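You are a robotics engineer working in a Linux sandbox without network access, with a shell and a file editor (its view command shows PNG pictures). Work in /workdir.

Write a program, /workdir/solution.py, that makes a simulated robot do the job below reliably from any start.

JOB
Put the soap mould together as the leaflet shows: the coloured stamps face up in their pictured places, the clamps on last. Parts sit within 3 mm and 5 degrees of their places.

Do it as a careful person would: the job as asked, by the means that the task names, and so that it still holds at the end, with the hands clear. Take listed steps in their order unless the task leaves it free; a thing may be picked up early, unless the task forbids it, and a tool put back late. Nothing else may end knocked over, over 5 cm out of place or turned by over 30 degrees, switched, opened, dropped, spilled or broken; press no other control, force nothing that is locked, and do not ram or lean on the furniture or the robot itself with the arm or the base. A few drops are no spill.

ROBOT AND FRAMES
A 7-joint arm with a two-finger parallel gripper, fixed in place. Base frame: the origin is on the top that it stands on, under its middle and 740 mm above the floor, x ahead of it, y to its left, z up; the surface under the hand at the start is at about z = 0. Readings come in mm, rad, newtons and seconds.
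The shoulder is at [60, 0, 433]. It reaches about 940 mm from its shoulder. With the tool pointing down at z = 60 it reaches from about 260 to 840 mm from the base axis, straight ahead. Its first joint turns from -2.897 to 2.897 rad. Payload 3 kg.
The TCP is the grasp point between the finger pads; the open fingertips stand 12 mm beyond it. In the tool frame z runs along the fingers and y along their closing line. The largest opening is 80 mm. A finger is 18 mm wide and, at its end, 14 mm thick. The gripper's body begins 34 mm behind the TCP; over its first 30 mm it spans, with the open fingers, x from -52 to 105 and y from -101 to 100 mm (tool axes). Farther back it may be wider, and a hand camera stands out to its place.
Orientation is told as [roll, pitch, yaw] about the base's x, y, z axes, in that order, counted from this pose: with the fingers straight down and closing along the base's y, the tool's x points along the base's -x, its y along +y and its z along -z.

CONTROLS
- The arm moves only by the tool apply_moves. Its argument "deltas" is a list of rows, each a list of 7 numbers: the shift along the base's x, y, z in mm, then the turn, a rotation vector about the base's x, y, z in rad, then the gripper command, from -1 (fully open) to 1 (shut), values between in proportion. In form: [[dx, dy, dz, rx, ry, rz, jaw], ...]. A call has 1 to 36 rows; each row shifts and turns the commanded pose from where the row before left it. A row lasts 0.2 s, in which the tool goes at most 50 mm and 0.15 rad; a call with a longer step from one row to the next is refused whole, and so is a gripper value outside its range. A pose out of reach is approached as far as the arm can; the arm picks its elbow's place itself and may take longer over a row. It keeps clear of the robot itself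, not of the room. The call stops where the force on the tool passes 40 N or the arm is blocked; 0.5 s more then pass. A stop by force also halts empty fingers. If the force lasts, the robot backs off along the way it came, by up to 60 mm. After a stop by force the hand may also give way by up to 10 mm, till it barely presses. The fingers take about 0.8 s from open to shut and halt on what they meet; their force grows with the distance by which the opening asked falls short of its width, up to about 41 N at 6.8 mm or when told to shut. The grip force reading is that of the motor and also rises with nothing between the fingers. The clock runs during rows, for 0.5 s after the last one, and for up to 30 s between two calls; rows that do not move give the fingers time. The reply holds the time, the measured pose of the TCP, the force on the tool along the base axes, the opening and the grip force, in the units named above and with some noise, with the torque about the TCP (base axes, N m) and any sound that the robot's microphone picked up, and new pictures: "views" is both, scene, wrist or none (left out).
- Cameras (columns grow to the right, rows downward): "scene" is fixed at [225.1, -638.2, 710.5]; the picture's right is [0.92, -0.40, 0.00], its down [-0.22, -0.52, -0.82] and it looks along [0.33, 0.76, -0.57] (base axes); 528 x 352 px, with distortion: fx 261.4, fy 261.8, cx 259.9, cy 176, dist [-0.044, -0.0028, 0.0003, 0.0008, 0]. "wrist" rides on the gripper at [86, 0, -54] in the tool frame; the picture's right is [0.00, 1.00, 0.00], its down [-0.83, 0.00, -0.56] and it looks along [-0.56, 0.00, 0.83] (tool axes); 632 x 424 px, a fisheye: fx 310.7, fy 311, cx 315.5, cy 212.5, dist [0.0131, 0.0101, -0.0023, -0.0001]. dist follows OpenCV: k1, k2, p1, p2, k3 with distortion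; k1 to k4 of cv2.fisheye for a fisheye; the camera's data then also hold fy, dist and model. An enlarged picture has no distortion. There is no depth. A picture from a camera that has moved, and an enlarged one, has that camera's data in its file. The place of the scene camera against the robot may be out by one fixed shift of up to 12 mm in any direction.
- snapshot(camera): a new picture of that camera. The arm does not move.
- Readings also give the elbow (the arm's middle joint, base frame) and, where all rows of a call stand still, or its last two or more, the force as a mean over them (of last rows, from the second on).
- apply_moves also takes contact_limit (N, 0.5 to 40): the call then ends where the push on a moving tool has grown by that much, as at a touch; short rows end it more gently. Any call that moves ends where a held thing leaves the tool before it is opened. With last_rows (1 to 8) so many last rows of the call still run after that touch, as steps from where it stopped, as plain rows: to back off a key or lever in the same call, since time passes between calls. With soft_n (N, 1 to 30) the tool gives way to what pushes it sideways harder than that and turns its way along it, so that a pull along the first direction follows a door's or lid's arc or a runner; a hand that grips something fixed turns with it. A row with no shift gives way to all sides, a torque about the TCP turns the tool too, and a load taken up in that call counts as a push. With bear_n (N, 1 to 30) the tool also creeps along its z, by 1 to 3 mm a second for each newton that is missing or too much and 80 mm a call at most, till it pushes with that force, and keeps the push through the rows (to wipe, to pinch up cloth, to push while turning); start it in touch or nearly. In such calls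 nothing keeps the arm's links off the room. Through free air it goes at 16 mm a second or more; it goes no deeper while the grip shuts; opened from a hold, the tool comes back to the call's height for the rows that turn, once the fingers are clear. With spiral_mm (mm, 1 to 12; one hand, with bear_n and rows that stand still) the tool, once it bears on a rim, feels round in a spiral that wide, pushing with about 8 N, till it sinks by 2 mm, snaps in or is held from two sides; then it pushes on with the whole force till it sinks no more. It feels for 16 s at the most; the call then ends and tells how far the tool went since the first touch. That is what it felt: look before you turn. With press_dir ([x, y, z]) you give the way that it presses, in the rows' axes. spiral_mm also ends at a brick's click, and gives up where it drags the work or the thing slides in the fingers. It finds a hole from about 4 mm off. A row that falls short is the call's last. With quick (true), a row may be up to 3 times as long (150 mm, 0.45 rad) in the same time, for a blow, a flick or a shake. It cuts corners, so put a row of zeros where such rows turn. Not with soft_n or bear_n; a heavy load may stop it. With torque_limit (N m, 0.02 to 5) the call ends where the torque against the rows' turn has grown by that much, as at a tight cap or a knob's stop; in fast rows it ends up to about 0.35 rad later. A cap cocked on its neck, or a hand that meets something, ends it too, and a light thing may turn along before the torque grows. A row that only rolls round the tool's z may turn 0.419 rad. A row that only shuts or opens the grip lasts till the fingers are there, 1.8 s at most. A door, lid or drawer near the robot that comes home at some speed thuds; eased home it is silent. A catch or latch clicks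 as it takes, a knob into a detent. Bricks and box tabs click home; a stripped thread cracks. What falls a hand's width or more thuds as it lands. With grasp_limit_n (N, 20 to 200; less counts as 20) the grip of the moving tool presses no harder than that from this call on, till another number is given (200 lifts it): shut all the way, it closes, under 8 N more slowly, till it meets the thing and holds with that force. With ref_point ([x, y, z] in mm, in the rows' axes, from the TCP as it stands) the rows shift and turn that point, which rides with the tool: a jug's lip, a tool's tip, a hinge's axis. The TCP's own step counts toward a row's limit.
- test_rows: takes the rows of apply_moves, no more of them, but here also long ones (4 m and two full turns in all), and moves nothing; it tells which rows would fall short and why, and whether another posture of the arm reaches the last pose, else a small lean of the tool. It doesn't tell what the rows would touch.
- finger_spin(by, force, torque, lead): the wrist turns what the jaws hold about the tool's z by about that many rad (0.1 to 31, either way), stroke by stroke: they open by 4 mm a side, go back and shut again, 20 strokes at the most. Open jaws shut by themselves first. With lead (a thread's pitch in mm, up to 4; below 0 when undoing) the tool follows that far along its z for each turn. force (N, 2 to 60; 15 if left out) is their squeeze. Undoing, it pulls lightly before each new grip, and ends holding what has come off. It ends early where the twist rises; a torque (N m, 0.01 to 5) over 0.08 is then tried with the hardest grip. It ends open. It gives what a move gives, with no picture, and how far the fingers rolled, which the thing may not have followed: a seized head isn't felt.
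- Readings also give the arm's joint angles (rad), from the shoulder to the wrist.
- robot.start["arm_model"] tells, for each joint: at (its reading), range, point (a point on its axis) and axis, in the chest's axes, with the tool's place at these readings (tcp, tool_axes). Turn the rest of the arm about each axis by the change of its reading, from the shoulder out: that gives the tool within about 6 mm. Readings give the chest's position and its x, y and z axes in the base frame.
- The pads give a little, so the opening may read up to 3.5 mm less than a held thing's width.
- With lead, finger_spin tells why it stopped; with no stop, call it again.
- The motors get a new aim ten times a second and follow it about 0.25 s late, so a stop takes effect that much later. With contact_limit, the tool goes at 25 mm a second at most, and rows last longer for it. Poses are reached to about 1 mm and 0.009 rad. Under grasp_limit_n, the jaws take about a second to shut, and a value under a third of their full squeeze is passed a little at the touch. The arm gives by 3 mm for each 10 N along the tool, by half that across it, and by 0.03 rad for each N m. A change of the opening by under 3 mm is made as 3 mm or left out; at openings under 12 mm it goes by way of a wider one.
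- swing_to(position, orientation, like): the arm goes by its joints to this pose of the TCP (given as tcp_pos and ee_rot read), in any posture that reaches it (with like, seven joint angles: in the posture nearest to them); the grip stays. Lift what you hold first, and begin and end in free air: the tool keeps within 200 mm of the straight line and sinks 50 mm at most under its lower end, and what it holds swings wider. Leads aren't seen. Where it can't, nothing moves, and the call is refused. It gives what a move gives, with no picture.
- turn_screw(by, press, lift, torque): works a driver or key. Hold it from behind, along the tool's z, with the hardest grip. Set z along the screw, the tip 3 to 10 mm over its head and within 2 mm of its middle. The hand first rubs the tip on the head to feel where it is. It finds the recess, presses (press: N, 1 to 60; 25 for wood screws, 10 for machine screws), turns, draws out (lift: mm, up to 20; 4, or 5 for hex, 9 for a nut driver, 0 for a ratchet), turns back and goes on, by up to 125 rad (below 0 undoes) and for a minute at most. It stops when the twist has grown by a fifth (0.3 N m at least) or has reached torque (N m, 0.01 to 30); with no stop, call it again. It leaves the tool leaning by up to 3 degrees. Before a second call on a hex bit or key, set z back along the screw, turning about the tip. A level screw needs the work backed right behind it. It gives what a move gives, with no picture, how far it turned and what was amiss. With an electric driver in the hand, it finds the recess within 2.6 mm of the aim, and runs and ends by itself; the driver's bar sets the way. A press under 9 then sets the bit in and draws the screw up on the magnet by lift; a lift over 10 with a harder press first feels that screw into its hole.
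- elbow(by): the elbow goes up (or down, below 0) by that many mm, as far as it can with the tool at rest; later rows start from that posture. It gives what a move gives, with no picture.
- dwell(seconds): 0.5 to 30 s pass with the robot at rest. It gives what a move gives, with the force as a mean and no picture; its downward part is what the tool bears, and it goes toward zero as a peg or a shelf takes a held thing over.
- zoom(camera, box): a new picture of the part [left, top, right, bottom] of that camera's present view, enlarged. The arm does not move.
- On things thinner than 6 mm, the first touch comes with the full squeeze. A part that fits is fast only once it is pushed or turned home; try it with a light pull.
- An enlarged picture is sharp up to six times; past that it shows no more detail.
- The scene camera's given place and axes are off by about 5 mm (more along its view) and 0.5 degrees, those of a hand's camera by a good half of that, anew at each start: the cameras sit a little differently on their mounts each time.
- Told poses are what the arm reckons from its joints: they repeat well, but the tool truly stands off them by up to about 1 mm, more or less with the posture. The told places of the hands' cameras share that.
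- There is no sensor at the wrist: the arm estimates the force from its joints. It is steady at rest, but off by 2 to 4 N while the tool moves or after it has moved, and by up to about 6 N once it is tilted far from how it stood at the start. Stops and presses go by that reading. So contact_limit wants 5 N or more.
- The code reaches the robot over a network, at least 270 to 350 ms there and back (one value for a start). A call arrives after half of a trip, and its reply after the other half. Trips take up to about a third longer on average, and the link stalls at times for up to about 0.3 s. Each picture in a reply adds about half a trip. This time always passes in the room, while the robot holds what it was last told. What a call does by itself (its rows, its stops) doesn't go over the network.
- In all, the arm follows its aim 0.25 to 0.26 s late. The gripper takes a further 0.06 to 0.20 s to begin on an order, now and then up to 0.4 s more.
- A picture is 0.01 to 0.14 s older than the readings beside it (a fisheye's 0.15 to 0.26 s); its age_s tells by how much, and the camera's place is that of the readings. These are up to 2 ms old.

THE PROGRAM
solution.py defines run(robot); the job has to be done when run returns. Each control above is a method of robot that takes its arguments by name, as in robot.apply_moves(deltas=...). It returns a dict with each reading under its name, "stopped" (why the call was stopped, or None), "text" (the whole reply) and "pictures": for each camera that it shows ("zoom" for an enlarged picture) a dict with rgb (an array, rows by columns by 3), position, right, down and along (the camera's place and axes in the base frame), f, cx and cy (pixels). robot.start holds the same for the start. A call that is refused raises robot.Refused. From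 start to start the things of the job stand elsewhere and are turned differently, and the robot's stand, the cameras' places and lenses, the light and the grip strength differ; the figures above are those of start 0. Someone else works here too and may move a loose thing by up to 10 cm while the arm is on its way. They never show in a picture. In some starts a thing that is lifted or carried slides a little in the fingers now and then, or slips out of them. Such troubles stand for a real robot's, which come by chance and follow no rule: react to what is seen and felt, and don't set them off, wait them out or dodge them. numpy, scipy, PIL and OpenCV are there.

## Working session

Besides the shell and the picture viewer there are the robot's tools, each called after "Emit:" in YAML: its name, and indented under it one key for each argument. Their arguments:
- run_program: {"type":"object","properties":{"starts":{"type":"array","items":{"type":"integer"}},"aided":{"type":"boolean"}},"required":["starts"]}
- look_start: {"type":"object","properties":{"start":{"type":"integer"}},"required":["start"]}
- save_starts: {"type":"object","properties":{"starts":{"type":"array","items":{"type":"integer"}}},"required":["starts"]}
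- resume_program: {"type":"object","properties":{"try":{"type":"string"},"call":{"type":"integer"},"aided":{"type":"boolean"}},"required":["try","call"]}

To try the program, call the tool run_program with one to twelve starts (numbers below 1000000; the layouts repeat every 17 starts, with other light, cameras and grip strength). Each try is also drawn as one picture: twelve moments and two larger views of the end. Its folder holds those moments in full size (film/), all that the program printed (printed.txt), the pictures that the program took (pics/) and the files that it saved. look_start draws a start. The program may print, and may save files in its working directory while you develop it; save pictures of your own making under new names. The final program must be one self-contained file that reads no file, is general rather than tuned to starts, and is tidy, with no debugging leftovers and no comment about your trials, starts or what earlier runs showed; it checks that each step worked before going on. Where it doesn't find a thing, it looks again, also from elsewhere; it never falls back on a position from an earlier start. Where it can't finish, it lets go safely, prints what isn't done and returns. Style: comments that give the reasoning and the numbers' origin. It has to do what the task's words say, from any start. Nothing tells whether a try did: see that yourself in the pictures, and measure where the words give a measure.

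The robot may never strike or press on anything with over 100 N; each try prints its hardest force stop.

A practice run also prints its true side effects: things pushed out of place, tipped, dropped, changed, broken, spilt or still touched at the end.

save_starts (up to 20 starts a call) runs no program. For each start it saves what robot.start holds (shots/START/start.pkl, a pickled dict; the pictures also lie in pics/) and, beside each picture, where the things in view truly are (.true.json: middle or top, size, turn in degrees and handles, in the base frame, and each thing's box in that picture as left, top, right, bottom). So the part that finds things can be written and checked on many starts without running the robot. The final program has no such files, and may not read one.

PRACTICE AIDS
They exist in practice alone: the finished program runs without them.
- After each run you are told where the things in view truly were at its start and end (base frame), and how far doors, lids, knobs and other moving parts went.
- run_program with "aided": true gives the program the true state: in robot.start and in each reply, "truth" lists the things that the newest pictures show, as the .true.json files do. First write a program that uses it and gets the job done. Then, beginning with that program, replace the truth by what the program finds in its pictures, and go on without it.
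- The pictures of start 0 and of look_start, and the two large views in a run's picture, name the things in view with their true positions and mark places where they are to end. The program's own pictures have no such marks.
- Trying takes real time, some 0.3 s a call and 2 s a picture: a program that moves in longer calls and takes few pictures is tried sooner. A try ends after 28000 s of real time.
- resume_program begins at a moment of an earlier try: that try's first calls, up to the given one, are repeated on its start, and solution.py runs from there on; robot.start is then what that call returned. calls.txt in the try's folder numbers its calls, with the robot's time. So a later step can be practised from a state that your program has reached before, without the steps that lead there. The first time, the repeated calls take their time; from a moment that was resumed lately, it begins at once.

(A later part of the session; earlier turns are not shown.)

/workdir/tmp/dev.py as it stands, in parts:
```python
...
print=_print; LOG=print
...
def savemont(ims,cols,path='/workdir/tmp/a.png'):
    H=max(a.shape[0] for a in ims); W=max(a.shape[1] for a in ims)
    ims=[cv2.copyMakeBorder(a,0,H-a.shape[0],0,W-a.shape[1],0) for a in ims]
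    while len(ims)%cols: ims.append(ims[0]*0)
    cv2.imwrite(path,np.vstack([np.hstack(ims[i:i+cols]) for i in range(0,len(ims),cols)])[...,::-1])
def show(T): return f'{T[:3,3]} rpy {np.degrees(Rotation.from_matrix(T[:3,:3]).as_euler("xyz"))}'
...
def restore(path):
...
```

Emit:
run_program:
  starts: [1053,1055,1057,1058,1062,1066,1067,1069]
  aided: true

```text
start 1053: the program ran to its end; ended at 1770 s after 759 calls; force stops 0; side effects: none; picture: runs/065_start1053/film.png
truly, at the start (base frame, mm): pink soap stamp middle [256.0, -15.0, 6.0], turned -97.0 degrees; orange soap stamp middle [165.0, 66.0, 6.0], turned -80.0 degrees; yellow soap stamp middle [455.0, 178.0, 6.0], turned 114.0 degrees; green soap stamp middle [260.0, -182.0, 6.0], turned -95.0 degrees; purple soap stamp middle [474.0, 305.0, 6.0], turned -161.0 degrees; blue soap stamp middle [326.0, 42.0, 6.0], turned -96.0 degrees; dark mould clamp middle [268.0, 614.0, 20.0], turned -81.0 degrees; dark mould clamp middle [315.0, 622.0, 20.0], turned -81.0 degrees; long divider middle [362.0, 629.0, 29.0], turned -81.0 degrees; mould side middle [410.0, 637.0, 33.0], turned -81.0 degrees; mould side middle [457.0, 645.0, 33.0], turned 99.0 degrees; short divider middle [400.0, 15.0, 29.0], turned -90.0 degrees; short divider middle [442.0, 15.0, 29.0], turned -90.0 degrees; mould end middle [484.0, 15.0, 29.0], turned -90.0 degrees; mould end middle [645.0, 13.0, 23.0], turned 50.0 degrees; soap mould base middle [285.0, 300.0, 12.0], turned -90.0 degrees
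truly, at the end (base frame, mm): pink soap stamp middle [326.0, 356.0, 26.0], turned -90.0 degrees; orange soap stamp middle [326.0, 300.0, 26.0], turned 90.0 degrees; yellow soap stamp middle [326.0, 244.0, 26.0], turned -90.0 degrees; green soap stamp middle [250.0, 356.0, 26.0], turned -90.0 degrees; purple soap stamp middle [250.0, 300.0, 26.0], turned -89.0 degrees; blue soap stamp middle [250.0, 244.0, 26.0], turned -90.0 degrees; dark mould clamp middle [268.0, 614.0, 20.0], turned -81.0 degrees; dark mould clamp middle [315.0, 622.0, 20.0], turned -81.0 degrees; long divider middle [363.0, 629.0, 29.0], turned -81.0 degrees; mould side middle [208.0, 300.0, 43.0], turned -90.0 degrees; mould side middle [368.0, 300.0, 43.0], turned 90.0 degrees; short divider middle [400.0, 15.0, 29.0], turned -90.0 degrees; short divider middle [442.0, 15.0, 29.0], turned -90.0 degrees; mould end middle [484.0, 15.0, 29.0], turned -90.0 degrees; mould end middle [645.0, 13.0, 23.0], turned 50.0 degrees; soap mould base middle [284.0, 300.0, 12.0], turned -90.0 degrees
side: the side slipped out
side: no side is to be seen
side: the side is not where it was
side: the side is not where it was
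side: the side is not where it was
side: the side is not where it was
side: the side is not where it was
side: the side is not where it was
side: the side is not where it was
side: the side is not where it was
side: the side is not where it was
side: the side is not where it was
side: the side is not where it was
side: the side is not where it was
side: the side is not where it was
side: the side is not where it was
Not done: side, end, end, long divider, short divider, short divider, clamp, clamp

start 1055: the program ran to its end; ended at 1592 s after 714 calls; force stops 0; side effects: none; picture: runs/065_start1055/film.png
truly, at the start (base frame, mm): pink soap stamp middle [335.0, 84.0, 6.0], turned 74.0 degrees; orange soap stamp middle [303.0, 143.0, 6.0], turned -88.0 degrees; yellow soap stamp middle [357.0, 209.0, 6.0], turned -176.0 degrees; green soap stamp middle [455.0, -45.0, 6.0], turned 92.0 degrees; purple soap stamp middle [582.0, 17.0, 6.0], turned 147.0 degrees; blue soap stamp middle [221.0, -32.0, 6.0], turned 38.0 degrees; dark mould clamp middle [102.0, 721.0, 14.0], turned -113.0 degrees; dark mould clamp middle [324.0, 717.0, 20.0], turned -83.0 degrees; long divider middle [371.0, 724.0, 29.0], turned -83.0 degrees; mould side middle [419.0, 730.0, 33.0], turned -83.0 degrees; mould side middle [467.0, 736.0, 33.0], turned 97.0 degrees; short divider middle [416.0, 127.0, 29.0], turned -93.0 degrees; short divider middle [458.0, 125.0, 29.0], turned -93.0 degrees; mould end middle [477.0, 330.0, 23.0], turned 117.0 degrees; mould end middle [661.0, 84.0, 23.0], turned -104.0 degrees; slotted rest middle [479.0, 124.0, 10.0], turned -93.0 degrees
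truly, at the end (base frame, mm): pink soap stamp middle [326.0, 456.0, 26.0], turned -90.0 degrees; orange soap stamp middle [326.0, 400.0, 26.0], turned -90.0 degrees; yellow soap stamp middle [326.0, 344.0, 26.0], turned -90.0 degrees; green soap stamp middle [250.0, 456.0, 26.0], turned -90.0 degrees; purple soap stamp middle [250.0, 400.0, 26.0], turned -90.0 degrees; blue soap stamp middle [250.0, 344.0, 26.0], turned 90.0 degrees; dark mould clamp middle [288.0, 291.0, 62.0], turned -180.0 degrees; dark mould clamp middle [288.0, 509.0, 62.0], turned -180.0 degrees; long divider middle [287.0, 400.0, 47.0], turned -90.0 degrees; mould side middle [208.0, 400.0, 43.0], turned -90.0 degrees; mould side middle [368.0, 400.0, 43.0], turned 90.0 degrees; short divider middle [288.0, 428.0, 47.0], turned 0.0 degrees; short divider middle [287.0, 372.0, 47.0], turned 180.0 degrees; mould end middle [288.0, 488.0, 47.0], turned 180.0 degrees; mould end middle [287.0, 312.0, 47.0], turned 180.0 degrees; soap mould base middle [284.0, 400.0, 12.0], turned -90.0 degrees
end: the end slipped out
long divider: the long divider slipped out
short divider: the short divider slipped out
clamp: the clamp slipped out
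OK

start 1057: the program ran to its end; ended at 1614 s after 650 calls; force stops 0; side effects: none; picture: runs/065_start1057/film.png
truly, at the start (base frame, mm): pink soap stamp middle [257.0, -184.0, 6.0], turned -4.0 degrees; orange soap stamp middle [175.0, 43.0, 6.0], turned 176.0 degrees; yellow soap stamp middle [177.0, -99.0, 6.0], turned 85.0 degrees; green soap stamp middle [371.0, -175.0, 6.0], turned -42.0 degrees; purple soap stamp middle [581.0, 15.0, 6.0], turned 99.0 degrees; blue soap stamp middle [270.0, -64.0, 6.0], turned -78.0 degrees; dark mould clamp middle [-6.0, 369.0, 14.0], turned -1.0 degrees; dark mould clamp middle [248.0, 567.0, 20.0], turned -90.0 degrees; long divider middle [296.0, 567.0, 29.0], turned -90.0 degrees; mould side middle [344.0, 566.0, 33.0], turned -90.0 degrees; mould side middle [392.0, 566.0, 33.0], turned 90.0 degrees; short divider middle [350.0, -35.0, 29.0], turned -90.0 degrees; short divider middle [392.0, -35.0, 29.0], turned -90.0 degrees; mould end middle [454.0, 236.0, 23.0], turned -69.0 degrees; mould end middle [549.0, -125.0, 6.0], turned -2.0 degrees; leaflet middle [605.0, 326.0, 133.0], turned -90.0 degrees
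truly, at the end (base frame, mm): pink soap stamp middle [313.0, 302.0, 26.0], turned 88.0 degrees; orange soap stamp middle [311.0, 247.0, 26.0], turned -92.0 degrees; yellow soap stamp middle [309.0, 191.0, 26.0], turned -92.0 degrees; green soap stamp middle [237.0, 305.0, 26.0], turned -92.0 degrees; purple soap stamp middle [236.0, 249.0, 26.0], turned -92.0 degrees; blue soap stamp middle [234.0, 193.0, 26.0], turned -92.0 degrees; dark mould clamp middle [-6.0, 369.0, 14.0], turned -1.0 degrees; dark mould clamp middle [248.0, 567.0, 20.0], turned -91.0 degrees; long divider middle [296.0, 567.0, 29.0], turned -91.0 degrees; mould side middle [-1.0, 689.0, 27.0], turned 95.0 degrees; mould side middle [338.0, 245.0, 39.0], turned 88.0 degrees; short divider middle [350.0, -35.0, 29.0], turned -90.0 degrees; short divider middle [392.0, -35.0, 29.0], turned -90.0 degrees; mould end middle [60.0, 511.0, 23.0], turned 90.0 degrees; mould end middle [549.0, -125.0, 6.0], turned -2.0 degrees; slotted rest middle [296.0, 567.0, 10.0], turned -91.0 degrees
making room: the end slipped out
yellow stamp: the yellow stamp is not under the hand
purple stamp: the purple stamp slipped out
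side: the side slipped out
side: the arm fell short
side: the arm fell short
side: the arm fell short
side: the arm fell short
side: the arm fell short
side: the arm fell short
side: the side is not where it was
side: the arm fell short
side: the arm fell short
side: the arm fell short
freeing the hand: the arm fell short
Not done: side, side, end, end, long divider, short divider, short divider, clamp, clamp

start 1058: the program ran to its end; ended at 1333 s after 616 calls; force stops 0; side effects: none; picture: runs/065_start1058/film.png
truly, at the start (base frame, mm): pink soap stamp middle [458.0, 260.0, 6.0], turned 46.0 degrees; orange soap stamp middle [464.0, 468.0, 6.0], turned -120.0 degrees; yellow soap stamp middle [362.0, -15.0, 6.0], turned -82.0 degrees; green soap stamp middle [207.0, 156.0, 6.0], turned -95.0 degrees; purple soap stamp middle [292.0, 157.0, 6.0], turned 55.0 degrees; blue soap stamp middle [199.0, 96.0, 6.0], turned -94.0 degrees; dark mould clamp middle [216.0, 766.0, 14.0], turned 109.0 degrees; dark mould clamp middle [350.0, 690.0, 20.0], turned -87.0 degrees; long divider middle [398.0, 692.0, 29.0], turned -87.0 degrees; mould side middle [446.0, 695.0, 33.0], turned -87.0 degrees; mould side middle [494.0, 697.0, 33.0], turned 93.0 degrees; short divider middle [374.0, 113.0, 29.0], turned -86.0 degrees; short divider middle [416.0, 116.0, 29.0], turned -86.0 degrees; mould end middle [632.0, 33.0, 23.0], turned 95.0 degrees; mould end middle [500.0, 122.0, 29.0], turned -86.0 degrees; soap mould base middle [285.0, 400.0, 12.0], turned -90.0 degrees
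truly, at the end (base frame, mm): pink soap stamp middle [326.0, 456.0, 26.0], turned -90.0 degrees; orange soap stamp middle [326.0, 400.0, 26.0], turned 90.0 degrees; yellow soap stamp middle [326.0, 344.0, 26.0], turned -90.0 degrees; green soap stamp middle [250.0, 456.0, 26.0], turned -90.0 degrees; purple soap stamp middle [250.0, 400.0, 26.0], turned -90.0 degrees; blue soap stamp middle [250.0, 344.0, 26.0], turned 90.0 degrees; dark mould clamp middle [287.0, 291.0, 62.0], turned -180.0 degrees; dark mould clamp middle [288.0, 509.0, 62.0], turned 0.0 degrees; long divider middle [288.0, 400.0, 47.0], turned -90.0 degrees; mould side middle [208.0, 400.0, 43.0], turned -90.0 degrees; mould side middle [368.0, 400.0, 43.0], turned 90.0 degrees; short divider middle [288.0, 428.0, 47.0], turned 0.0 degrees; short divider middle [288.0, 372.0, 47.0], turned 0.0 degrees; mould end middle [288.0, 488.0, 47.0], turned -180.0 degrees; mould end middle [287.0, 312.0, 47.0], turned 0.0 degrees; soap mould base middle [285.0, 400.0, 12.0], turned -90.0 degrees
blue stamp: the blue stamp slipped out
side: the side slipped out
long divider: the long divider slipped out
short divider: the short divider slipped out
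clamp: the clamp slipped out
OK

start 1062: the program ran to its end; ended at 1640 s after 743 calls; force stops 0; side effects: none; picture: runs/065_start1062/film.png
truly, at the start (base frame, mm): pink soap stamp middle [176.0, -506.0, 6.0], turned 72.0 degrees; orange soap stamp middle [437.0, -212.0, 6.0], turned -55.0 degrees; yellow soap stamp middle [135.0, -216.0, 6.0], turned -146.0 degrees; green soap stamp middle [23.0, -290.0, 6.0], turned 88.0 degrees; purple soap stamp middle [379.0, -300.0, 6.0], turned -19.0 degrees; blue soap stamp middle [246.0, -236.0, 6.0], turned 40.0 degrees; dark mould clamp middle [507.0, 327.0, 14.0], turned 9.0 degrees; dark mould clamp middle [623.0, 189.0, 19.0], turned 57.0 degrees; long divider middle [631.0, 113.0, 29.0], turned -122.0 degrees; mould side middle [671.0, 87.0, 33.0], turned -122.0 degrees; mould side middle [712.0, 61.0, 33.0], turned 58.0 degrees; short divider middle [223.0, -343.0, 29.0], turned -135.0 degrees; short divider middle [253.0, -373.0, 29.0], turned -135.0 degrees; mould end middle [410.0, -529.0, 23.0], turned -111.0 degrees; mould end middle [312.0, -432.0, 29.0], turned -135.0 degrees; leaflet middle [616.0, -297.0, 133.0], turned -137.0 degrees
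truly, at the end (base frame, mm): pink soap stamp middle [411.0, -49.0, 26.0], turned -135.0 degrees; orange soap stamp middle [371.0, -89.0, 26.0], turned 45.0 degrees; yellow soap stamp middle [332.0, -128.0, 26.0], turned -135.0 degrees; green soap stamp middle [357.0, 4.0, 26.0], turned -135.0 degrees; purple soap stamp middle [318.0, -35.0, 26.0], turned -135.0 degrees; blue soap stamp middle [278.0, -75.0, 26.0], turned -135.0 degrees; dark mould clamp middle [422.0, 15.0, 62.0], turned -45.0 degrees; dark mould clamp middle [267.0, -139.0, 62.0], turned -45.0 degrees; long divider middle [345.0, -62.0, 47.0], turned -135.0 degrees; mould side middle [288.0, -6.0, 43.0], turned -135.0 degrees; mould side middle [402.0, -118.0, 43.0], turned 45.0 degrees; short divider middle [365.0, -42.0, 47.0], turned -45.0 degrees; short divider middle [325.0, -82.0, 47.0], turned -45.0 degrees; mould end middle [283.0, -124.0, 47.0], turned -45.0 degrees; mould end middle [407.0, 0.0, 47.0], turned 135.0 degrees; soap mould base middle [342.0, -60.0, 12.0], turned -135.0 degrees
purple stamp: the purple stamp slipped out
blue stamp: the blue stamp slipped out
blue stamp: the blue stamp slipped out
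side: the side slipped out
end: the end slipped out
long divider: the long divider slipped out
short divider: the short divider slipped out
clamp: the clamp slipped out
clamp: the clamp has slid too far in the fingers
clamp: the clamp is not where it was
OK

start 1066: the program ran to its end; ended at 1855 s after 806 calls; force stops 0; side effects: none; picture: runs/065_start1066/film.png
truly, at the start (base frame, mm): pink soap stamp middle [324.0, -33.0, 6.0], turned 42.0 degrees; orange soap stamp middle [168.0, -215.0, 6.0], turned -57.0 degrees; yellow soap stamp middle [433.0, -421.0, 6.0], turned 117.0 degrees; green soap stamp middle [310.0, -368.0, 6.0], turned 12.0 degrees; purple soap stamp middle [571.0, -81.0, 6.0], turned -63.0 degrees; blue soap stamp middle [228.0, 49.0, 6.0], turned -135.0 degrees; dark mould clamp middle [747.0, 401.0, 20.0], turned 43.0 degrees; dark mould clamp middle [739.0, 329.0, 20.0], turned -138.0 degrees; long divider middle [772.0, 293.0, 29.0], turned -138.0 degrees; mould side middle [804.0, 258.0, 33.0], turned -138.0 degrees; mould side middle [836.0, 222.0, 33.0], turned 42.0 degrees; short divider middle [376.0, -184.0, 29.0], turned -147.0 degrees; short divider middle [398.0, -219.0, 29.0], turned -147.0 degrees; mould end middle [421.0, -254.0, 29.0], turned -147.0 degrees; mould end middle [444.0, -290.0, 29.0], turned -147.0 degrees; soap mould base middle [484.0, 82.0, 12.0], turned -135.0 degrees
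truly, at the end (base frame, mm): pink soap stamp middle [553.0, 92.0, 26.0], turned 45.0 degrees; orange soap stamp middle [513.0, 52.0, 26.0], turned -135.0 degrees; yellow soap stamp middle [473.0, 13.0, 26.0], turned -135.0 degrees; green soap stamp middle [499.0, 146.0, 26.0], turned -135.0 degrees; purple soap stamp middle [459.0, 106.0, 26.0], turned -135.0 degrees; blue soap stamp middle [420.0, 67.0, 26.0], turned -135.0 degrees; dark mould clamp middle [409.0, 2.0, 62.0], turned 135.0 degrees; dark mould clamp middle [563.0, 156.0, 62.0], turned 135.0 degrees; long divider middle [486.0, 79.0, 47.0], turned -135.0 degrees; mould side middle [429.0, 136.0, 43.0], turned -135.0 degrees; mould side middle [543.0, 23.0, 43.0], turned 45.0 degrees; short divider middle [506.0, 99.0, 47.0], turned 135.0 degrees; short divider middle [466.0, 60.0, 47.0], turned 135.0 degrees; mould end middle [424.0, 17.0, 47.0], turned -45.0 degrees; mould end middle [548.0, 142.0, 47.0], turned 135.0 degrees; soap mould base middle [484.0, 82.0, 12.0], turned -135.0 degrees
side: the side slipped out
end: the end slipped out
long divider: the long divider slipped out
clamp: the clamp slipped out
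clamp: the fingers met something on the way to the clamp: stopped in row 6: the force on the tool changed by a
clamp: the clamp does not go in
clamp: the clamp does not go in
OK

start 1067: the program ran to its end; ended at 1951 s after 696 calls; force stops 0; side effects: none; picture: runs/065_start1067/film.png
truly, at the start (base frame, mm): pink soap stamp middle [261.0, -51.0, 6.0], turned 9.0 degrees; orange soap stamp middle [358.0, -139.0, 6.0], turned -129.0 degrees; yellow soap stamp middle [495.0, -344.0, 6.0], turned 38.0 degrees; green soap stamp middle [97.0, -300.0, 6.0], turned 79.0 degrees; purple soap stamp middle [388.0, -334.0, 6.0], turned -55.0 degrees; blue soap stamp middle [113.0, -197.0, 6.0], turned 14.0 degrees; dark mould clamp middle [696.0, 100.0, 14.0], turned -65.0 degrees; dark mould clamp middle [750.0, -337.0, 14.0], turned -170.0 degrees; long divider middle [903.0, -147.0, 29.0], turned 165.0 degrees; mould side middle [890.0, -194.0, 33.0], turned 165.0 degrees; mould side middle [877.0, -240.0, 33.0], turned -15.0 degrees; short divider middle [252.0, -243.0, 29.0], turned 178.0 degrees; short divider middle [250.0, -285.0, 29.0], turned 178.0 degrees; mould end middle [249.0, -327.0, 29.0], turned 178.0 degrees; mould end middle [208.0, -494.0, 23.0], turned -137.0 degrees; soap mould base middle [550.0, -135.0, 12.0], turned 180.0 degrees
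truly, at the end (base frame, mm): pink soap stamp middle [606.0, -177.0, 26.0], turned 0.0 degrees; orange soap stamp middle [550.0, -176.0, 26.0], turned 180.0 degrees; yellow soap stamp middle [494.0, -176.0, 26.0], turned -180.0 degrees; green soap stamp middle [606.0, -100.0, 26.0], turned 180.0 degrees; purple soap stamp middle [549.0, -100.0, 26.0], turned 180.0 degrees; blue soap stamp middle [494.0, -101.0, 26.0], turned 0.0 degrees; dark mould clamp middle [658.0, -138.0, 62.0], turned 90.0 degrees; dark mould clamp middle [753.0, -361.0, 6.0], turned -174.0 degrees; long divider middle [549.0, -138.0, 47.0], turned -180.0 degrees; mould side middle [549.0, -58.0, 43.0], turned 180.0 degrees; mould side middle [549.0, -218.0, 43.0], turned 0.0 degrees; short divider middle [522.0, -139.0, 47.0], turned -90.0 degrees; short divider middle [578.0, -138.0, 47.0], turned -90.0 degrees; mould end middle [462.0, -138.0, 47.0], turned -90.0 degrees; mould end middle [638.0, -139.0, 47.0], turned 90.0 degrees; leaflet middle [553.0, -498.0, 133.0], turned -178.0 degrees
yellow stamp: the yellow stamp is not under the hand
yellow stamp: the yellow stamp is not where it was
side: the side slipped out
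end: the end slipped out
clamp: the clamp slipped out
clamp: the clamp cannot be reached
clamp: the clamp cannot be reached
clamp: the clamp cannot be reached
clamp: the clamp cannot be reached
clamp: the clamp cannot be reached
clamp: the clamp cannot be reached
clamp: the clamp cannot be reached
clamp: the clamp cannot be reached
clamp: the clamp cannot be reached
clamp: the clamp cannot be reached
clamp: the clamp cannot be reached
clamp: the clamp cannot be reached
clamp: the clamp cannot be reached
clamp: the clamp cannot be reached
clamp: the clamp cannot be reached
Not done: clamp

start 1069: the program ran to its end; ended at 1826 s after 781 calls; force stops 0; side effects: none; picture: runs/065_start1069/film.png
truly, at the start (base frame, mm): pink soap stamp middle [487.0, -234.0, 6.0], turned -176.0 degrees; orange soap stamp middle [183.0, -43.0, 6.0], turned -120.0 degrees; yellow soap stamp middle [217.0, -142.0, 6.0], turned -91.0 degrees; green soap stamp middle [152.0, -221.0, 6.0], turned -122.0 degrees; purple soap stamp middle [345.0, -215.0, 6.0], turned 161.0 degrees; blue soap stamp middle [318.0, -77.0, 6.0], turned -68.0 degrees; dark mould clamp middle [168.0, 394.0, 14.0], turned -165.0 degrees; dark mould clamp middle [496.0, 537.0, 14.0], turned 101.0 degrees; long divider middle [313.0, 552.0, 29.0], turned -105.0 degrees; mould side middle [360.0, 540.0, 33.0], turned -105.0 degrees; mould side middle [406.0, 528.0, 33.0], turned 75.0 degrees; short divider middle [411.0, -61.0, 29.0], turned -92.0 degrees; short divider middle [453.0, -63.0, 29.0], turned -92.0 degrees; mould end middle [438.0, 176.0, 23.0], turned -84.0 degrees; mould end middle [506.0, 135.0, 23.0], turned -97.0 degrees; leaflet middle [657.0, 233.0, 133.0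], turned -93.0 degrees
truly, at the end (base frame, mm): pink soap stamp middle [326.0, 256.0, 26.0], turned 90.0 degrees; orange soap stamp middle [326.0, 200.0, 26.0], turned 90.0 degrees; yellow soap stamp middle [326.0, 144.0, 26.0], turned -90.0 degrees; green soap stamp middle [250.0, 256.0, 26.0], turned -90.0 degrees; purple soap stamp middle [250.0, 200.0, 26.0], turned -90.0 degrees; blue soap stamp middle [250.0, 144.0, 26.0], turned 90.0 degrees; dark mould clamp middle [288.0, 91.0, 62.0], turned 0.0 degrees; dark mould clamp middle [288.0, 309.0, 62.0], turned 0.0 degrees; long divider middle [288.0, 200.0, 47.0], turned -90.0 degrees; mould side middle [208.0, 200.0, 43.0], turned -90.0 degrees; mould side middle [368.0, 200.0, 43.0], turned 90.0 degrees; short divider middle [288.0, 228.0, 47.0], turned 0.0 degrees; short divider middle [288.0, 172.0, 47.0], turned 180.0 degrees; mould end middle [288.0, 112.0, 47.0], turned 180.0 degrees; mould end middle [288.0, 288.0, 47.0], turned 180.0 degrees; soap mould base middle [285.0, 200.0, 12.0], turned -90.0 degrees
blue stamp: the blue stamp slipped out
blue stamp: the blue stamp slipped out
side: the side slipped out
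end: the end slipped out
long divider: the long divider slipped out
clamp: the clamp slipped out
OK
```

```bash
cd /workdir; n=$(grep -n INJECT runs/065_start1053/log.txt | head -1 | cut -d: -f1); sed -n "$((n-22)),$((n+45))p" runs/065_start1053/log.txt | cut -c1-170; echo ------; n=$(grep -n "INJECT side" runs/065_start1057/log.txt | head -1 | cut -d: -f1); sed -n "$((n-8)),$((n+50))p" runs/065_start1057/log.txt | cut -c1-170
```

```text
[d44]  gone clamp [314.8 623.4  14.9]
  inspect 0.60 [457.9 645.1  33.3] up [ 0. -0.  1.] [-0.1  2.2  0.1  5.2 -0.2 -0. ]
    true-est [ 0.1  0.9 -0.3] tilt 0 est 0.3
  plan 1.3 seat [-1.   0.  20.4] lean 10 bite 20
[d45]  near 0.86 [ 0.5  0.1  0.2  0.   0.1 -0. ]
  width 11.9
[d46]  held 0.80 [ 0.3 -0.6  0.6  0.  -0.3  0.1]
    true-est [-1.1  0.2  0.3] tilt 0 est 0.3
[m29]  locate 0.79 0 0 [-0.5  0.5  1.  -0.1  0.1 -0. ]
[d47]  held 0.81 [-0.2  0.  -0.5 -0.6  0.4  0. ]
    true-est [-0.7  0.4 -0.2] tilt 0 est 0.5
[m30]  try (0.8, 0, 0) above 16.2/inf beside 1.4 [-0.4 -0.3 15.5 -0.5  0.3  0.3] None [0.4, 0.4, -1.3]
[d48]  held 0.79 [-0.2 -0.2 -0.3 -0.2  0.2  0.1]
    true-est [ 0.   0.5 -0.2] tilt 1 est 0.2
[m31]  try (0.8, 0, 0) above 0.6/4.2 beside 0.6 [-0.2 -0.4  0.6 -0.3 -0.   0. ] None [-0.2, -0.3, 0.0]
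[d49][m32]  sight side 0.80 0.4 
side t=551
[d50]  inspect 0.65 [410.7 637.6  33.4] up [0. 0. 1.] [ 0.   0.3  0.2 -0.1 -0.1  0. ]
    true-est [ 0.5 -0.8 -0.4] tilt 0 est 0.2
  plan 1.0 seat [ 0.  0. 19.] lean 0 bite 20
[d51]  near 0.84 [-0.5 -0.2  0.1  0.   0.2  0. ]
  width 11.9
  INJECT side [209.2 299.1 156.1]
  SOUND None 584.7
!! side: the side slipped out
[d52][d53][d54][d55][d56][d57][d58][d59][d60][d61][d62][d63][d64][d65][d66][d67][d68][d69]!! side: no side is to be seen
[d70][d71][d72][d73][d74][d75]!! side: the side is not where it was
[d76][d77][d78][d79][d80][d81][d82][d83]!! side: the side is not where it was
[d84][d85][d86][d87]!! side: the side is not where it was
[d88][d89][d90][d91][d92][d93][d94][d95]!! side: the side is not where it was
[d96][d97][d98][d99][d100][d101][d102][d103]!! side: the side is not where it was
[d104][d105][d106][d107][d108][d109][d110][d111]!! side: the side is not where it was
[d112][d113][d114][d115][d116][d117][d118][d119]!! side: the side is not where it was
[d120][d121][d122][d123][d124][d125][d126][d127]!! side: the side is not where it was
[d128][d129][d130][d131][d132][d133][d134][d135]!! side: the side is not where it was
[d136][d137][d138][d139][d140][d141][d142][d143]!! side: the side is not where it was
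[d144][d145][d146][d147][d148][d149][d150][d151]!! side: the side is not where it was
[d152][d153][d154][d155][d156][d157][d158][d159]!! side: the side is not where it was
[d160][d161][d162][d163]!! side: the side is not where it was
[d164][d165][d166][d167][d168]!! side: the side is not where it was
!! Not done: side, end, end, long divider, short divider, short divider, clamp, clamp
------
  sight purple stamp 0.81 0.6 
  sight blue stamp 0.91 0.6 
side t=892
[d65]  inspect 0.59 [392.9 565.1  32.6] up [ 0. -0.  1.] [-1.1  0.2 -0.8 -0.   0.5 -0.1]
    true-est [0.9 0.9 0.4] tilt 0 est 0.1
  plan 1.0 seat [ 0.  0. 19.] lean 0 bite 20
[d66]  near 0.87 [ 0.1  0.3  0.4 -0.   0.   0.1]
  width 12.0
  INJECT side [355.3 243.9 156.5]
  SOUND None 931.2
!! side: the side slipped out
[d67][d68]  gone long divider [ 31.6 312.   59.8]
[d69]  inspect 0.60 [344.8 565.6  33. ] up [0. 0. 1.] [ 0.3  0.2  0.3 -0.  -0.   0. ]
    true-est [-0.4 -0.8 -0. ] tilt 0 est 0.3
  plan 4.0 seat [-2.1  0.  21.4] lean 20 bite 20
[d70]  near 0.81 [-0.2 -0.3 -0.1 -0.   0.1  0.1]
  width 12.0
[d71]  held 0.83 [-0.6 -0.9 -0.2 -0.8  0.4 -0.5]
    true-est [ 0.8  0.3 -0.4] tilt 0 est 1.1
[m35]  locate 0.69 0 0 [-0.3 -0.4 -0.2 -0.  -0.1 -0.1]
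[d72]  held 0.88 [ 0.1  0.8  0.2  0.7 -0.2  0.4]
    true-est [1.6 0.1 0.1] tilt 0 est 0.1
[m36]  try (0.8, 0, 0) above 19.4/inf beside 4.7 [ 0.7 -3.7 19.1  0.2 -0.1  0.4] None [5.0, -2.7, 12.1]
!! side: the arm fell short
!! side: the arm fell short
[d73]  held 0.86 [-0.1 -0.4 -0.2 -0.2 -0.1  0.1]
    true-est [-0.2  0.   0.2] tilt 1 est 0.6
[m37]  locate 0.62 0 0 [-0.5  0.4  0.2  0.   0.2 -0. ]
[m38]  locate 0.63 0 0 [ 0.  -0.1 -0.8 -0.1 -0.1  0. ]
[d74]  sight pink stamp 0.39 0.6 
  sight orange stamp 0.43 0.3 
  sight yellow stamp 0.49 0.4 
  sight green stamp 0.88 0.8 
  sight purple stamp 0.84 0.5 
  sight blue stamp 0.91 0.5 
  sight side 0.11 0.8 
[d75][d76][d77]  inspect 0.66 [ 300.4 -287.4   26.6] up [ 0. -0.  1.] [ 0.4  0.3 -0.4 -0.7 -0.2 -0.3]
    true-est [-0.9 -0.1  0.4] tilt 0 est 0.7
  plan 1.5 seat [20.  0. 19.] lean 1 bite 20
[d78]  near 0.78 [ 0.3 -0.  -0.3 -0.  -0.2 -0.1]
  width 12.0
[d79]  held 0.86 [-1.7  0.1  2.1 -0.   1.2  0. ]
    true-est [ 1.9 -0.6 -1.6] tilt 0 est 1.3
[m39]  locate 0.73 0 0 [-0.3 -0.1  0.3 -0.1  0.1  0. ]
!! side: the arm fell short
!! side: the arm fell short
[d80]  held 0.87 [ 0.1 -0.1  0.  -0.1  0.2 -0.2]
    true-est [ 1.2 -0.6 -0. ] tilt 0 est 0.3
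[m40]  locate 0.62 0 0 [ 0.2  0.4  0.5  0.2  0.  -0. ]
[m41]  locate 0.64 0 0 [ 0.3 -0.1 -0.6 -0.1 -0.1 -0. ]
[d81]  sight pink stamp 0.37 0.6 
  sight orange stamp 0.48 0.2 
  sight yellow stamp 0.49 0.4 
  sight green stamp 0.88 0.8 
  sight purple stamp 0.82 0.5 
  sight blue stamp 0.91 0.5 
  sight side 0.11 9.8 [-0.6  4.6  0.1 -8.1 -1.7 -0. ]
[d82][d83]  inspect 0.66 [ 580.5 -299.4   26.9] up [-0. -0.  1.] [ 0.3  0.9 -0.2 -0.4  0.6 -0.2]
    true-est [ 0.6 -0.2  0.1] tilt 0 est 0.5
```

```bash
cd /workdir && n=$(grep -n "INJECT clamp" runs/065_start1067/log.txt | head -1 | cut -d: -f1); sed -n "$((n-5)),$((n+14))p" runs/065_start1067/log.txt | cut -c1-170; cat src/27_room.py
```

```text
[d120]  inspect 0.72 [ 749.9 -337.    14.3] up [-0. -0.  1.] [-0.2 -0.2 -0.1 -0.   0.1 -0.1]
    true-est [ 0.1 -0.  -0.3] tilt 0 est 0.1
  plan 11.4 aside [52.9  0.  18.4] lean 20 bite 10
[d121]  near 0.87 [ 0.6  0.2 -0.5 -0.  -0.1 -0.1]
  width 11.3
  INJECT clamp [ 750.2 -337.3  127.7]
  SOUND None 1355.3
!! clamp: the clamp slipped out
[d122][d123]  inspect 0.56 [ 753.7 -361.5    6.3] up [-0.  1.  0.] [ 0.1  0.5  0.2 -1.4  0.  -0.2]
    true-est [-0.7 -0.3 -0.6] tilt 90 est 88.1
!! clamp: the clamp cannot be reached
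[d124]  inspect 0.54 [ 753.8 -361.4    6.6] up [-0.  1.  0.] [ 0.1  0.2 -0.1 -0.  -0.1 -0.1]
    true-est [-0.7 -0.5 -0.5] tilt 90 est 88.1
!! clamp: the clamp cannot be reached
[d125]  inspect 0.56 [ 753.6 -361.5    6.4] up [-0.  1.  0.] [-0.2 -0.1  0.1 -0.2  0.   0. ]
    true-est [-0.6 -0.4 -0.6] tilt 90 est 87.9
!! clamp: the clamp cannot be reached
[d126]  inspect 0.54 [ 753.7 -361.4    6.4] up [-0.  1.  0.] [ 0.1 -0.  -0.1  0.3 -0.   0. ]
    true-est [-0.7 -0.4 -0.5] tilt 90 est 88.3
!! clamp: the clamp cannot be reached
# ---------------------------------------------------------------- the room

STAMP_COLOURS = ('pink', 'orange', 'yellow', 'green', 'purple', 'blue')
# All that is on the table, in the order of the search: large and tall things first, since they hide the others.
# The kinds of one family look alike.
FAMILIES = ([(('leaflet',), None), (('base',), None), (('side', 'side', 'end', 'end'), None),
             (('long rest', 'short rest'), None), (('long divider', 'short divider', 'short divider'), None),
             (('clamp', 'clamp'), None)] + [(('stamp',), colour) for colour in STAMP_COLOURS])
COUNT = {kind: kinds.count(kind) for kinds, _ in FAMILIES for kind in kinds}
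HALF_TURNS = [np.eye(3)] + [turn(axis, math.pi) for axis in range(3)]
# A true thing shows over half of its edges and a mean colour gain over 0.4; shadows and clutter show under 0.3 of the edges.
LEAST_EDGES, LEAST_GAIN = .36, .25
LEAST_MATCH = 27       # what a third of a stamp's top gives; less is glare, or a corner of something


def best_sketches(points, sketches, count):
    """Those that show the points largest."""
    def worth(sketch):
        _, distance, visible = sketch.find(apply(inverse(sketch.frame), points))
        return (visible / distance ** 2).sum()

    return sorted(filter(worth, sketches), key=worth, reverse=True)[:count]


def alike(thing, other):
    """Whether two supposed things fill the same room, to within 3 mm."""
    corners, others = (apply(one.pose, one.shape.corners()) for one in (thing, other))
    return np.linalg.norm(corners[:, None] - others, axis=2).min(1).max() < 3


def on_end(frame):
    return abs(frame[2, 0]) > .9


def leanings(thing):
    """The thing's pose, and those that it may have sunk into: on its end in a slot, a plank leans by up to 5 degrees."""
    if thing.kind == 'stamp' or not on_end(thing.pose):
        return [thing.pose]
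    foot = pose([-np.sign(thing.pose[2, 0]) * thing.shape.size[0] / 2, 0, 0])
    return [thing.pose @ foot @ pose(rotation=turn(2, lean * DEG)) @ inverse(foot) for lean in np.arange(-6, 7, 1.5)]


def turn_like(thing, other):
    """Of the half turns that leave the thing's outline as it is, takes the one that is nearest to the other's pose."""
    thing.pose = max((thing.pose @ pose(rotation=half) for half in HALF_TURNS),
                     key=lambda frame: np.trace(frame[:3, :3].T @ other.pose[:3, :3]))


def turn_to_cuts(thing, views, others):
    """A silhouette is the same any way round; its notches and grooves, or its label, tell how a thing lies."""
    blockers = boxes_of(others)

    def label(frame, view):
        points = apply(frame, [(x, (LABEL[2] + LABEL[3]) / 2, 12) for x in range(LABEL[0], LABEL[1], 4)])
        return -likenesses(sample(view.log, view.project(points)), view.camera.table)['wood'].mean()

    def cuts(frame, view):
        triples, normals = thing.shape.openings
        triples, normals = apply(frame, triples), normals @ frame[:3, :3].T
        to_eye = view.eye - triples[:, 0]
        seen = view.shows((triples + normals[:, None]).reshape(-1, 3), blockers).reshape(-1, 3).all(1)
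        weight = seen * np.maximum((unit(to_eye) * normals).sum(1) - .15, 0) * view.lens['f'] / np.linalg.norm(to_eye, axis=1)
        # An opening differs from the face on both of its sides; wood figure does so by under 0.15.
        values = sample(view.log, view.project(triples))
        contrast = np.linalg.norm(values[:, 1:] - values[:, :1], axis=2).min(1)
        return weight @ (np.minimum(contrast, .6) - .15)

    frames = [thing.pose @ pose(rotation=half) for half in (HALF_TURNS if thing.kind in RIMS else HALF_TURNS[::3])]
    scores = [sum((label if thing.kind == 'base' else cuts)(frame, view) for view in views) for frame in frames]
    thing.pose = frames[np.argmax(scores)]
    if thing.kind == 'end' and thing.pose[2, 2] < 0:         # its two edges are alike, so the upper one counts as its top
        thing.pose = thing.pose @ pose(rotation=turn(1, math.pi))


def calibrate(base, views, others):
    """Finds how the camera truly sits, from views of the base with the hand turned in different ways.

    The mount is off by several mm, more than the base's edges lie apart.  So the base is first
    found in each view by itself, and the mount that makes those places agree starts the joint fit.
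    """
    camera, corners, sightings = views[0].camera, base.shape.corners(), []
    for view in views:
        trials = [Thing('base', nudged(base.pose, [x, y, 0, 0, 0, 0])) for x, y in ((0, 0), (6, 6), (-6, 6), (6, -6), (-6, -6))]
        scores = [agreement(trial, fit([trial], [view], [Unknown(trial, 'local', [8, 8, 8, .01, .01, .01])], others, (10, 5, 2.5, 1.2)))
                  for trial in trials]
        sightings.append((view.told, apply(inverse(view.frame) @ trials[np.argmax(scores)].pose, corners)))
    mount_sigma = np.array([3, 3, 4, .007, .007, .007])
    x0, y0, yaw0 = *base.pose[:2, 3], yaw_of(base.pose)

    def poses(values):
        x, y, yaw = values[6:]
        return nudged(np.eye(4), values[:6] * mount_sigma), pose((x0 + x, y0 + y, 12), turn(2, yaw0 + yaw * DEG))

    def misses(values):
        mount, place = poses(values)
        return np.r_[np.ravel([apply(told @ mount, seen) - apply(place, corners) for told, seen in sightings]), values[:6]]

    mount = Unknown(camera, 'offset', mount_sigma)
    camera.offset, base.pose = poses(least_squares(misses, np.zeros(9), loss='soft_l1').x)
    place = Unknown(base, 'local', [10, 10, .05, .0005, .0005, .02])
    errors = [Unknown(view, 'error', [.3, .3, .3, .0007, .0007, .0007]) for view in views]
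    return agreement(base, fit([base], views, [mount, place] + errors, others, (2, 1.2, .8)))


class Room:
    """What is known of the table and the things on it."""

    def __init__(self):
        self.things = []
        self.outline = SHOULDER[:2] + 1100 * np.array([[-1, -1], [1, -1], [1, 1], [-1, 1]])
        self.walls = Boxes()
        self.forgotten = []                      # a thing is often found again as it was
        self.unseen = Boxes()                    # where the hand has met something that no picture showed
        self.random = np.random.default_rng(0)

    def all(self, kind, colour=None):
        return [thing for thing in self.things if (thing.kind, thing.colour) == (kind, colour)]

    def loose(self, kind, colour=None):
        return [thing for thing in self.all(kind, colour) if thing.carrier is None]

    def without(self, *things):
        return [thing for thing in self.things if thing not in things]

    def parts_in(self, hull):
        """The loose parts that are supposed to be in this space."""
        return [thing for thing in self.things if thing.kind in RIMS and not thing.carrier and thing.hull.gap(hull, 0) < -3]

    def lacks(self, kinds, colour):
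        return any(len(self.all(kind, colour)) < COUNT[kind] for kind in kinds)

    def lost(self):
        """What was lost from sight and has not turned up elsewhere: it may be there after all."""
        return [thing for thing in self.forgotten if self.lacks([thing.kind], thing.colour)]

    def sketch(self, views):
        sketches = [Sketch(view) for view in views]
        for sketch in sketches:
            sketch.draw(self.outline, self.things)
        return sketches

    def find_table(self, views):
        sketches = self.sketch(views)
        lattice = Lattice(sketches, self.outline.min(0), self.outline.max(0), [0])
        top, spots = lattice.mean([sketch.like['table'] for sketch in sketches], .05)[..., 0] > .4, lattice.points[:, :, 0, :2]
        count, labels = cv2.connectedComponents(cv2.morphologyEx(np.uint8(top), cv2.MORPH_OPEN, np.ones((5, 5))))
        near = np.linalg.norm(spots - SHOULDER[:2], axis=-1) < 330
        # The things on it may cut it into several patches; those of other furniture do not come so near.
        cells = np.bincount(labels[near & top], minlength=count) * (np.arange(count) > 0)
        ours = (cells > cells.max() / 12)[labels]
        # Its far corners are out of sight, but it is a rectangle.
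        self.outline = cv2.convexHull(cv2.boxPoints(cv2.minAreaRect(spots[ours])))[:, 0].astype(float)
        # A robot needs some 600 mm round it; any edge that is further off may have a wall just behind it.
        for a, b in zip(self.outline, np.roll(self.outline, -1, 0)):
            frame = pose([*(a + b) / 2, 0], turn(2, math.atan2(*(b - a)[::-1])))
            if apply(inverse(frame), SHOULDER)[1] > 590:
                reach = np.linalg.norm(b - a) / 2
                self.walls += Boxes.spanning((-reach, reach, -200, -15, -100, 1500)).at(frame)

    def review(self, views):
        """Fits the loose things that the views show well, and returns those that they contradict."""
        sketches, gone = self.sketch(views), []
        for thing in [thing for thing in self.things if thing.carrier is None and thing.kind not in ('base', 'leaflet')]:
            owned = [(sketch.owner == id(thing)) & (sketch.depth < 450) for sketch in sketches]
            area = sum(((sketch.depth[part] / sketch.FOCUS) ** 2).sum() for sketch, part in zip(sketches, owned))
            if area > .4 * thing.shape.size.prod() / thing.shape.size.min():
                colour, table = (np.concatenate([values[part] for values, part in zip(maps, owned)]).mean()
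                                 for maps in zip(*((sketch.agreed, sketch.like['table']) for sketch in sketches)))
                # Shade takes the colour of wood and white away; their edges then have to be all the clearer.
                least = LEAST_EDGES if colour > .35 else .55 if table < .5 and not thing.colour else None
                if not least or refine(thing, views, self.without(thing), (7, 3.5, 1.5)) < least:
                    gone.append(thing)
        return gone

    def scan(self, views, middle, reach, families=FAMILIES, focus=np.inf):
        """Adds the missing things that the views show within reach of a point; those within the focus come first."""
        sketches = self.sketch(views)
        lattice = Lattice(sketches, np.maximum(middle[:2] - reach, self.outline.min(0)),
                          np.minimum(middle[:2] + reach, self.outline.max(0)))
        spots = lattice.points[:, :, 0, :2]
        nearness = 1 / (1 + ((spots - middle[:2]) ** 2).sum(-1) / focus ** 2)
        for kinds, colour in families:
            untried, size = inside(self.outline, spots) > 5, SHAPES[kinds[0]].size
            for _ in range(len(kinds) + 4):
                if not self.lacks(kinds, colour):
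                    break
                gains = {sketch: sketch.gain(colour or MATERIAL_OF[kinds[0]]) for sketch in sketches}
                volume = lattice.mean([gain.mean(1) for gain in gains.values()], .3)
                worth = untried * cv2.GaussianBlur(np.maximum(volume.max(2), 0), (0, 0), np.median(size) / 4 / lattice.PITCH)
                worth *= (worth > .08) * nearness
                if not worth.any():
                    break
                distance = np.linalg.norm(spots - spots[np.unravel_index(worth.argmax(), worth.shape)], axis=-1)
                volume *= (distance < size.max() / 3 + 10)[..., None]
                seeds = lattice.points[volume > .6 * volume.max()]
                chosen = best_sketches(seeds, sketches, 6)
                thing = self._identify(kinds, colour, seeds, chosen, [gains[sketch] for sketch in chosen])
                if thing and self._admit(thing):
                    for sketch in sketches:
                        sketch.draw(self.outline, self.things)
                else:
                    untried &= distance > size.max() / 3 + 10

    def _suggestions(self, kind, spot):
        """Poses near the spot with a part standing in the middle of a rest's slot: either may point to the other."""
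        for other in self.things:
            if np.linalg.norm(other.pose[:2, 3] - spot) < 220:
                part, rest = (other.kind, kind) if kind in SLOTS else (kind, other.kind)
                size, level = SHAPES[part].size, pose((*other.pose[:2, 3], 0), turn(2, yaw_of(other.pose)))
                for y in [y for y, thickness in SLOTS[rest] if thickness == size[1]] if REST_OF.get(part) == rest else ():
                    if kind == part:
                        yield level @ pose((0, y, SLOT_FLOOR + size[2] / 2))
                    else:
                        yield from (level @ pose(rotation=half) @ pose((0, -y, 10)) for half in HALF_TURNS[::3])

    def _identify(self, kinds, colour, seeds, sketches, gains):
        """The thing that explains the seeds best, by its silhouette and then by its edges, or None."""
        def silhouette(thing):
            return np.ravel(silhouette_gain(thing.shape, thing.pose[None, :3, :3], thing.pose[None, :3, 3], sketches, gains))

        # Things mostly lie level, and often stand in the slots; the other poses have to do better to be believed.
        trials = [(1.1, Thing(kind, frame)) for kind in sorted(set(kinds)) for frame in self._suggestions(kind, seeds[:, :2].mean(0))]
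        trials += [(1.05, Thing(thing.kind, frame, colour, thing.free)) for thing in self.forgotten
                   if thing.kind in kinds and thing.colour == colour for frame in leanings(thing)]
        trials += [(1 - .06 * aloft - .05 * aslant, Thing(kind, frame, colour, bool(aloft)))
                   for kind in sorted(set(kinds)) for frame, aloft, aslant in hunt(kind, seeds, sketches, gains, self.random)]
        matches = np.array([trust * match(*silhouette(thing)) for trust, thing in trials])
        tried, best = [], (0, None, None)
        for k in np.argsort(-matches):
            trust, thing = trials[k]
            least = LEAST_MATCH * (.6 if trust > 1 else 1)        # a glimpse will do for what is expected there
            if matches[k] < max(.8 * matches.max(), least) or any(alike(thing, other) for other in tried):
                continue
            tried.append(Thing(thing.kind, thing.pose, colour))
            views = [sketch.view for sketch in best_sketches(apply(thing.pose, thing.shape.corners()), sketches, 3)]
            doubt = max(4, thing.shape.size.max() / 40)
            edges = refine(thing, views, self.things, (2 * doubt, doubt, doubt / 2, doubt / 4))
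            gain, area = silhouette(thing)
            thing.score, worth = trust * edges * gain / (area + 1), trust * edges * match(gain, area)
            if len(self.all(thing.kind, colour)) >= COUNT[thing.kind]:
                worth *= .85                     # there are enough of this kind already
            VERBOSE > 1 and LOG('    ', thing.name, trust, f'{matches[k]:.0f} {match(gain, area):.0f} {gain / (area + 1):.2f} e {edges:.2f}', thing.pose[:3, 3], thing.pose[2, :3])
            if edges > LEAST_EDGES and gain > LEAST_GAIN * area and worth > best[0] and thing.hull.gap(ROBOT, 0) > -3:
                best = worth, thing, views
        _, thing, views = best
        VERBOSE and LOG('  ?', kinds[0], seeds.mean(0).round(), len(seeds), f'{matches.max():.0f}', thing and (thing.name, thing.pose[:3, 3].round(), round(float(thing.score), 2)))
        if thing and thing.kind not in ('stamp', 'leaflet'):
            turn_to_cuts(thing, views, self.things)
            # The notches of a plank on its end hardly show from above, but it stands turned as it was put there.
            for old in self.forgotten:
                if old.kind == thing.kind and on_end(old.pose) and on_end(thing.pose) and old.hull.gap(thing.hull) < 10:
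                    turn_like(thing, old)
            refine(thing, views, self.things, (2, 1))
        return thing

    def _admit(self, thing):
        """Takes the thing in, if it is better borne out than the loose ones that it overlaps or that have its name."""
        rivals = [other for other in self.things if thing.boxes.gap(other.boxes, 0) < -4]
        namesakes = [other for other in self.all(thing.kind, thing.colour) if other not in rivals]
        if len(namesakes) >= COUNT[thing.kind]:
            rivals.append(min(namesakes, key=lambda other: other.score))
        if any(other.score >= thing.score for other in rivals):
            return False
        self.things = self.without(*rivals) + [thing]
        return True
```

```bash
cd /workdir && cat tmp/sd.py | head -30; cat > tmp/t66.py <<'E'
exec(open('/workdir/tmp/dev.py').read())
a,v1=restore('runs/065_start1057/d67')[:2]
b,v2=restore('runs/065_start1067/d123')[:2]
for t in b.room.things:
    if not t.carrier: print(t.name,show(t.pose))
savemont([v.rgb for v in list(v1)+list(v2)],2)
E
python3 tmp/t66.py
```

```text
# sd.py run d1 d2 ... : show the dumps with the model's edges (as stored), k=scale
exec(open('/workdir/tmp/dev.py').read())
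ims=[]; k=float(os.environ.get('K',1.25))
for d in sys.argv[2:]:
    a,vs=restore(f'runs/{sys.argv[1]}/d{d}'); v=vs[int(os.environ.get('V',0))]
    im=cv2.resize(v.rgb,None,fx=k,fy=k,interpolation=cv2.INTER_CUBIC)
    if not os.environ.get('RAW'):
      for t in a.room.things:
        p=EdgeProbe(t,v,boxes_of(a.room.without(t)),1)
        if p.count:
            for q in p.pixels: cv2.circle(im,tuple(int(round(((x+.5)*k-.5)*8)) for x in q),8,(0,255,0) if t is a.held else (0,0,255),-1,cv2.LINE_AA,3)
    cv2.putText(im,f'{d} {a.tag}',(3,14),0,.5,(255,255,0),1); ims.append(im)
savemont(ims,min(len(ims),int(os.environ.get('C',2))))
base [ 549.86 -133.97   11.68] rpy [ -0.    -0.1  179.91]
leaflet [ 553.32 -477.39  130.87] rpy [ -31.36   -0.27 -178.39]
long rest [ 902.18 -148.64   10.25] rpy [  0.18   0.3  164.69]
short rest [ 249.75 -306.23    9.97] rpy [  0.17   0.16 177.84]
```

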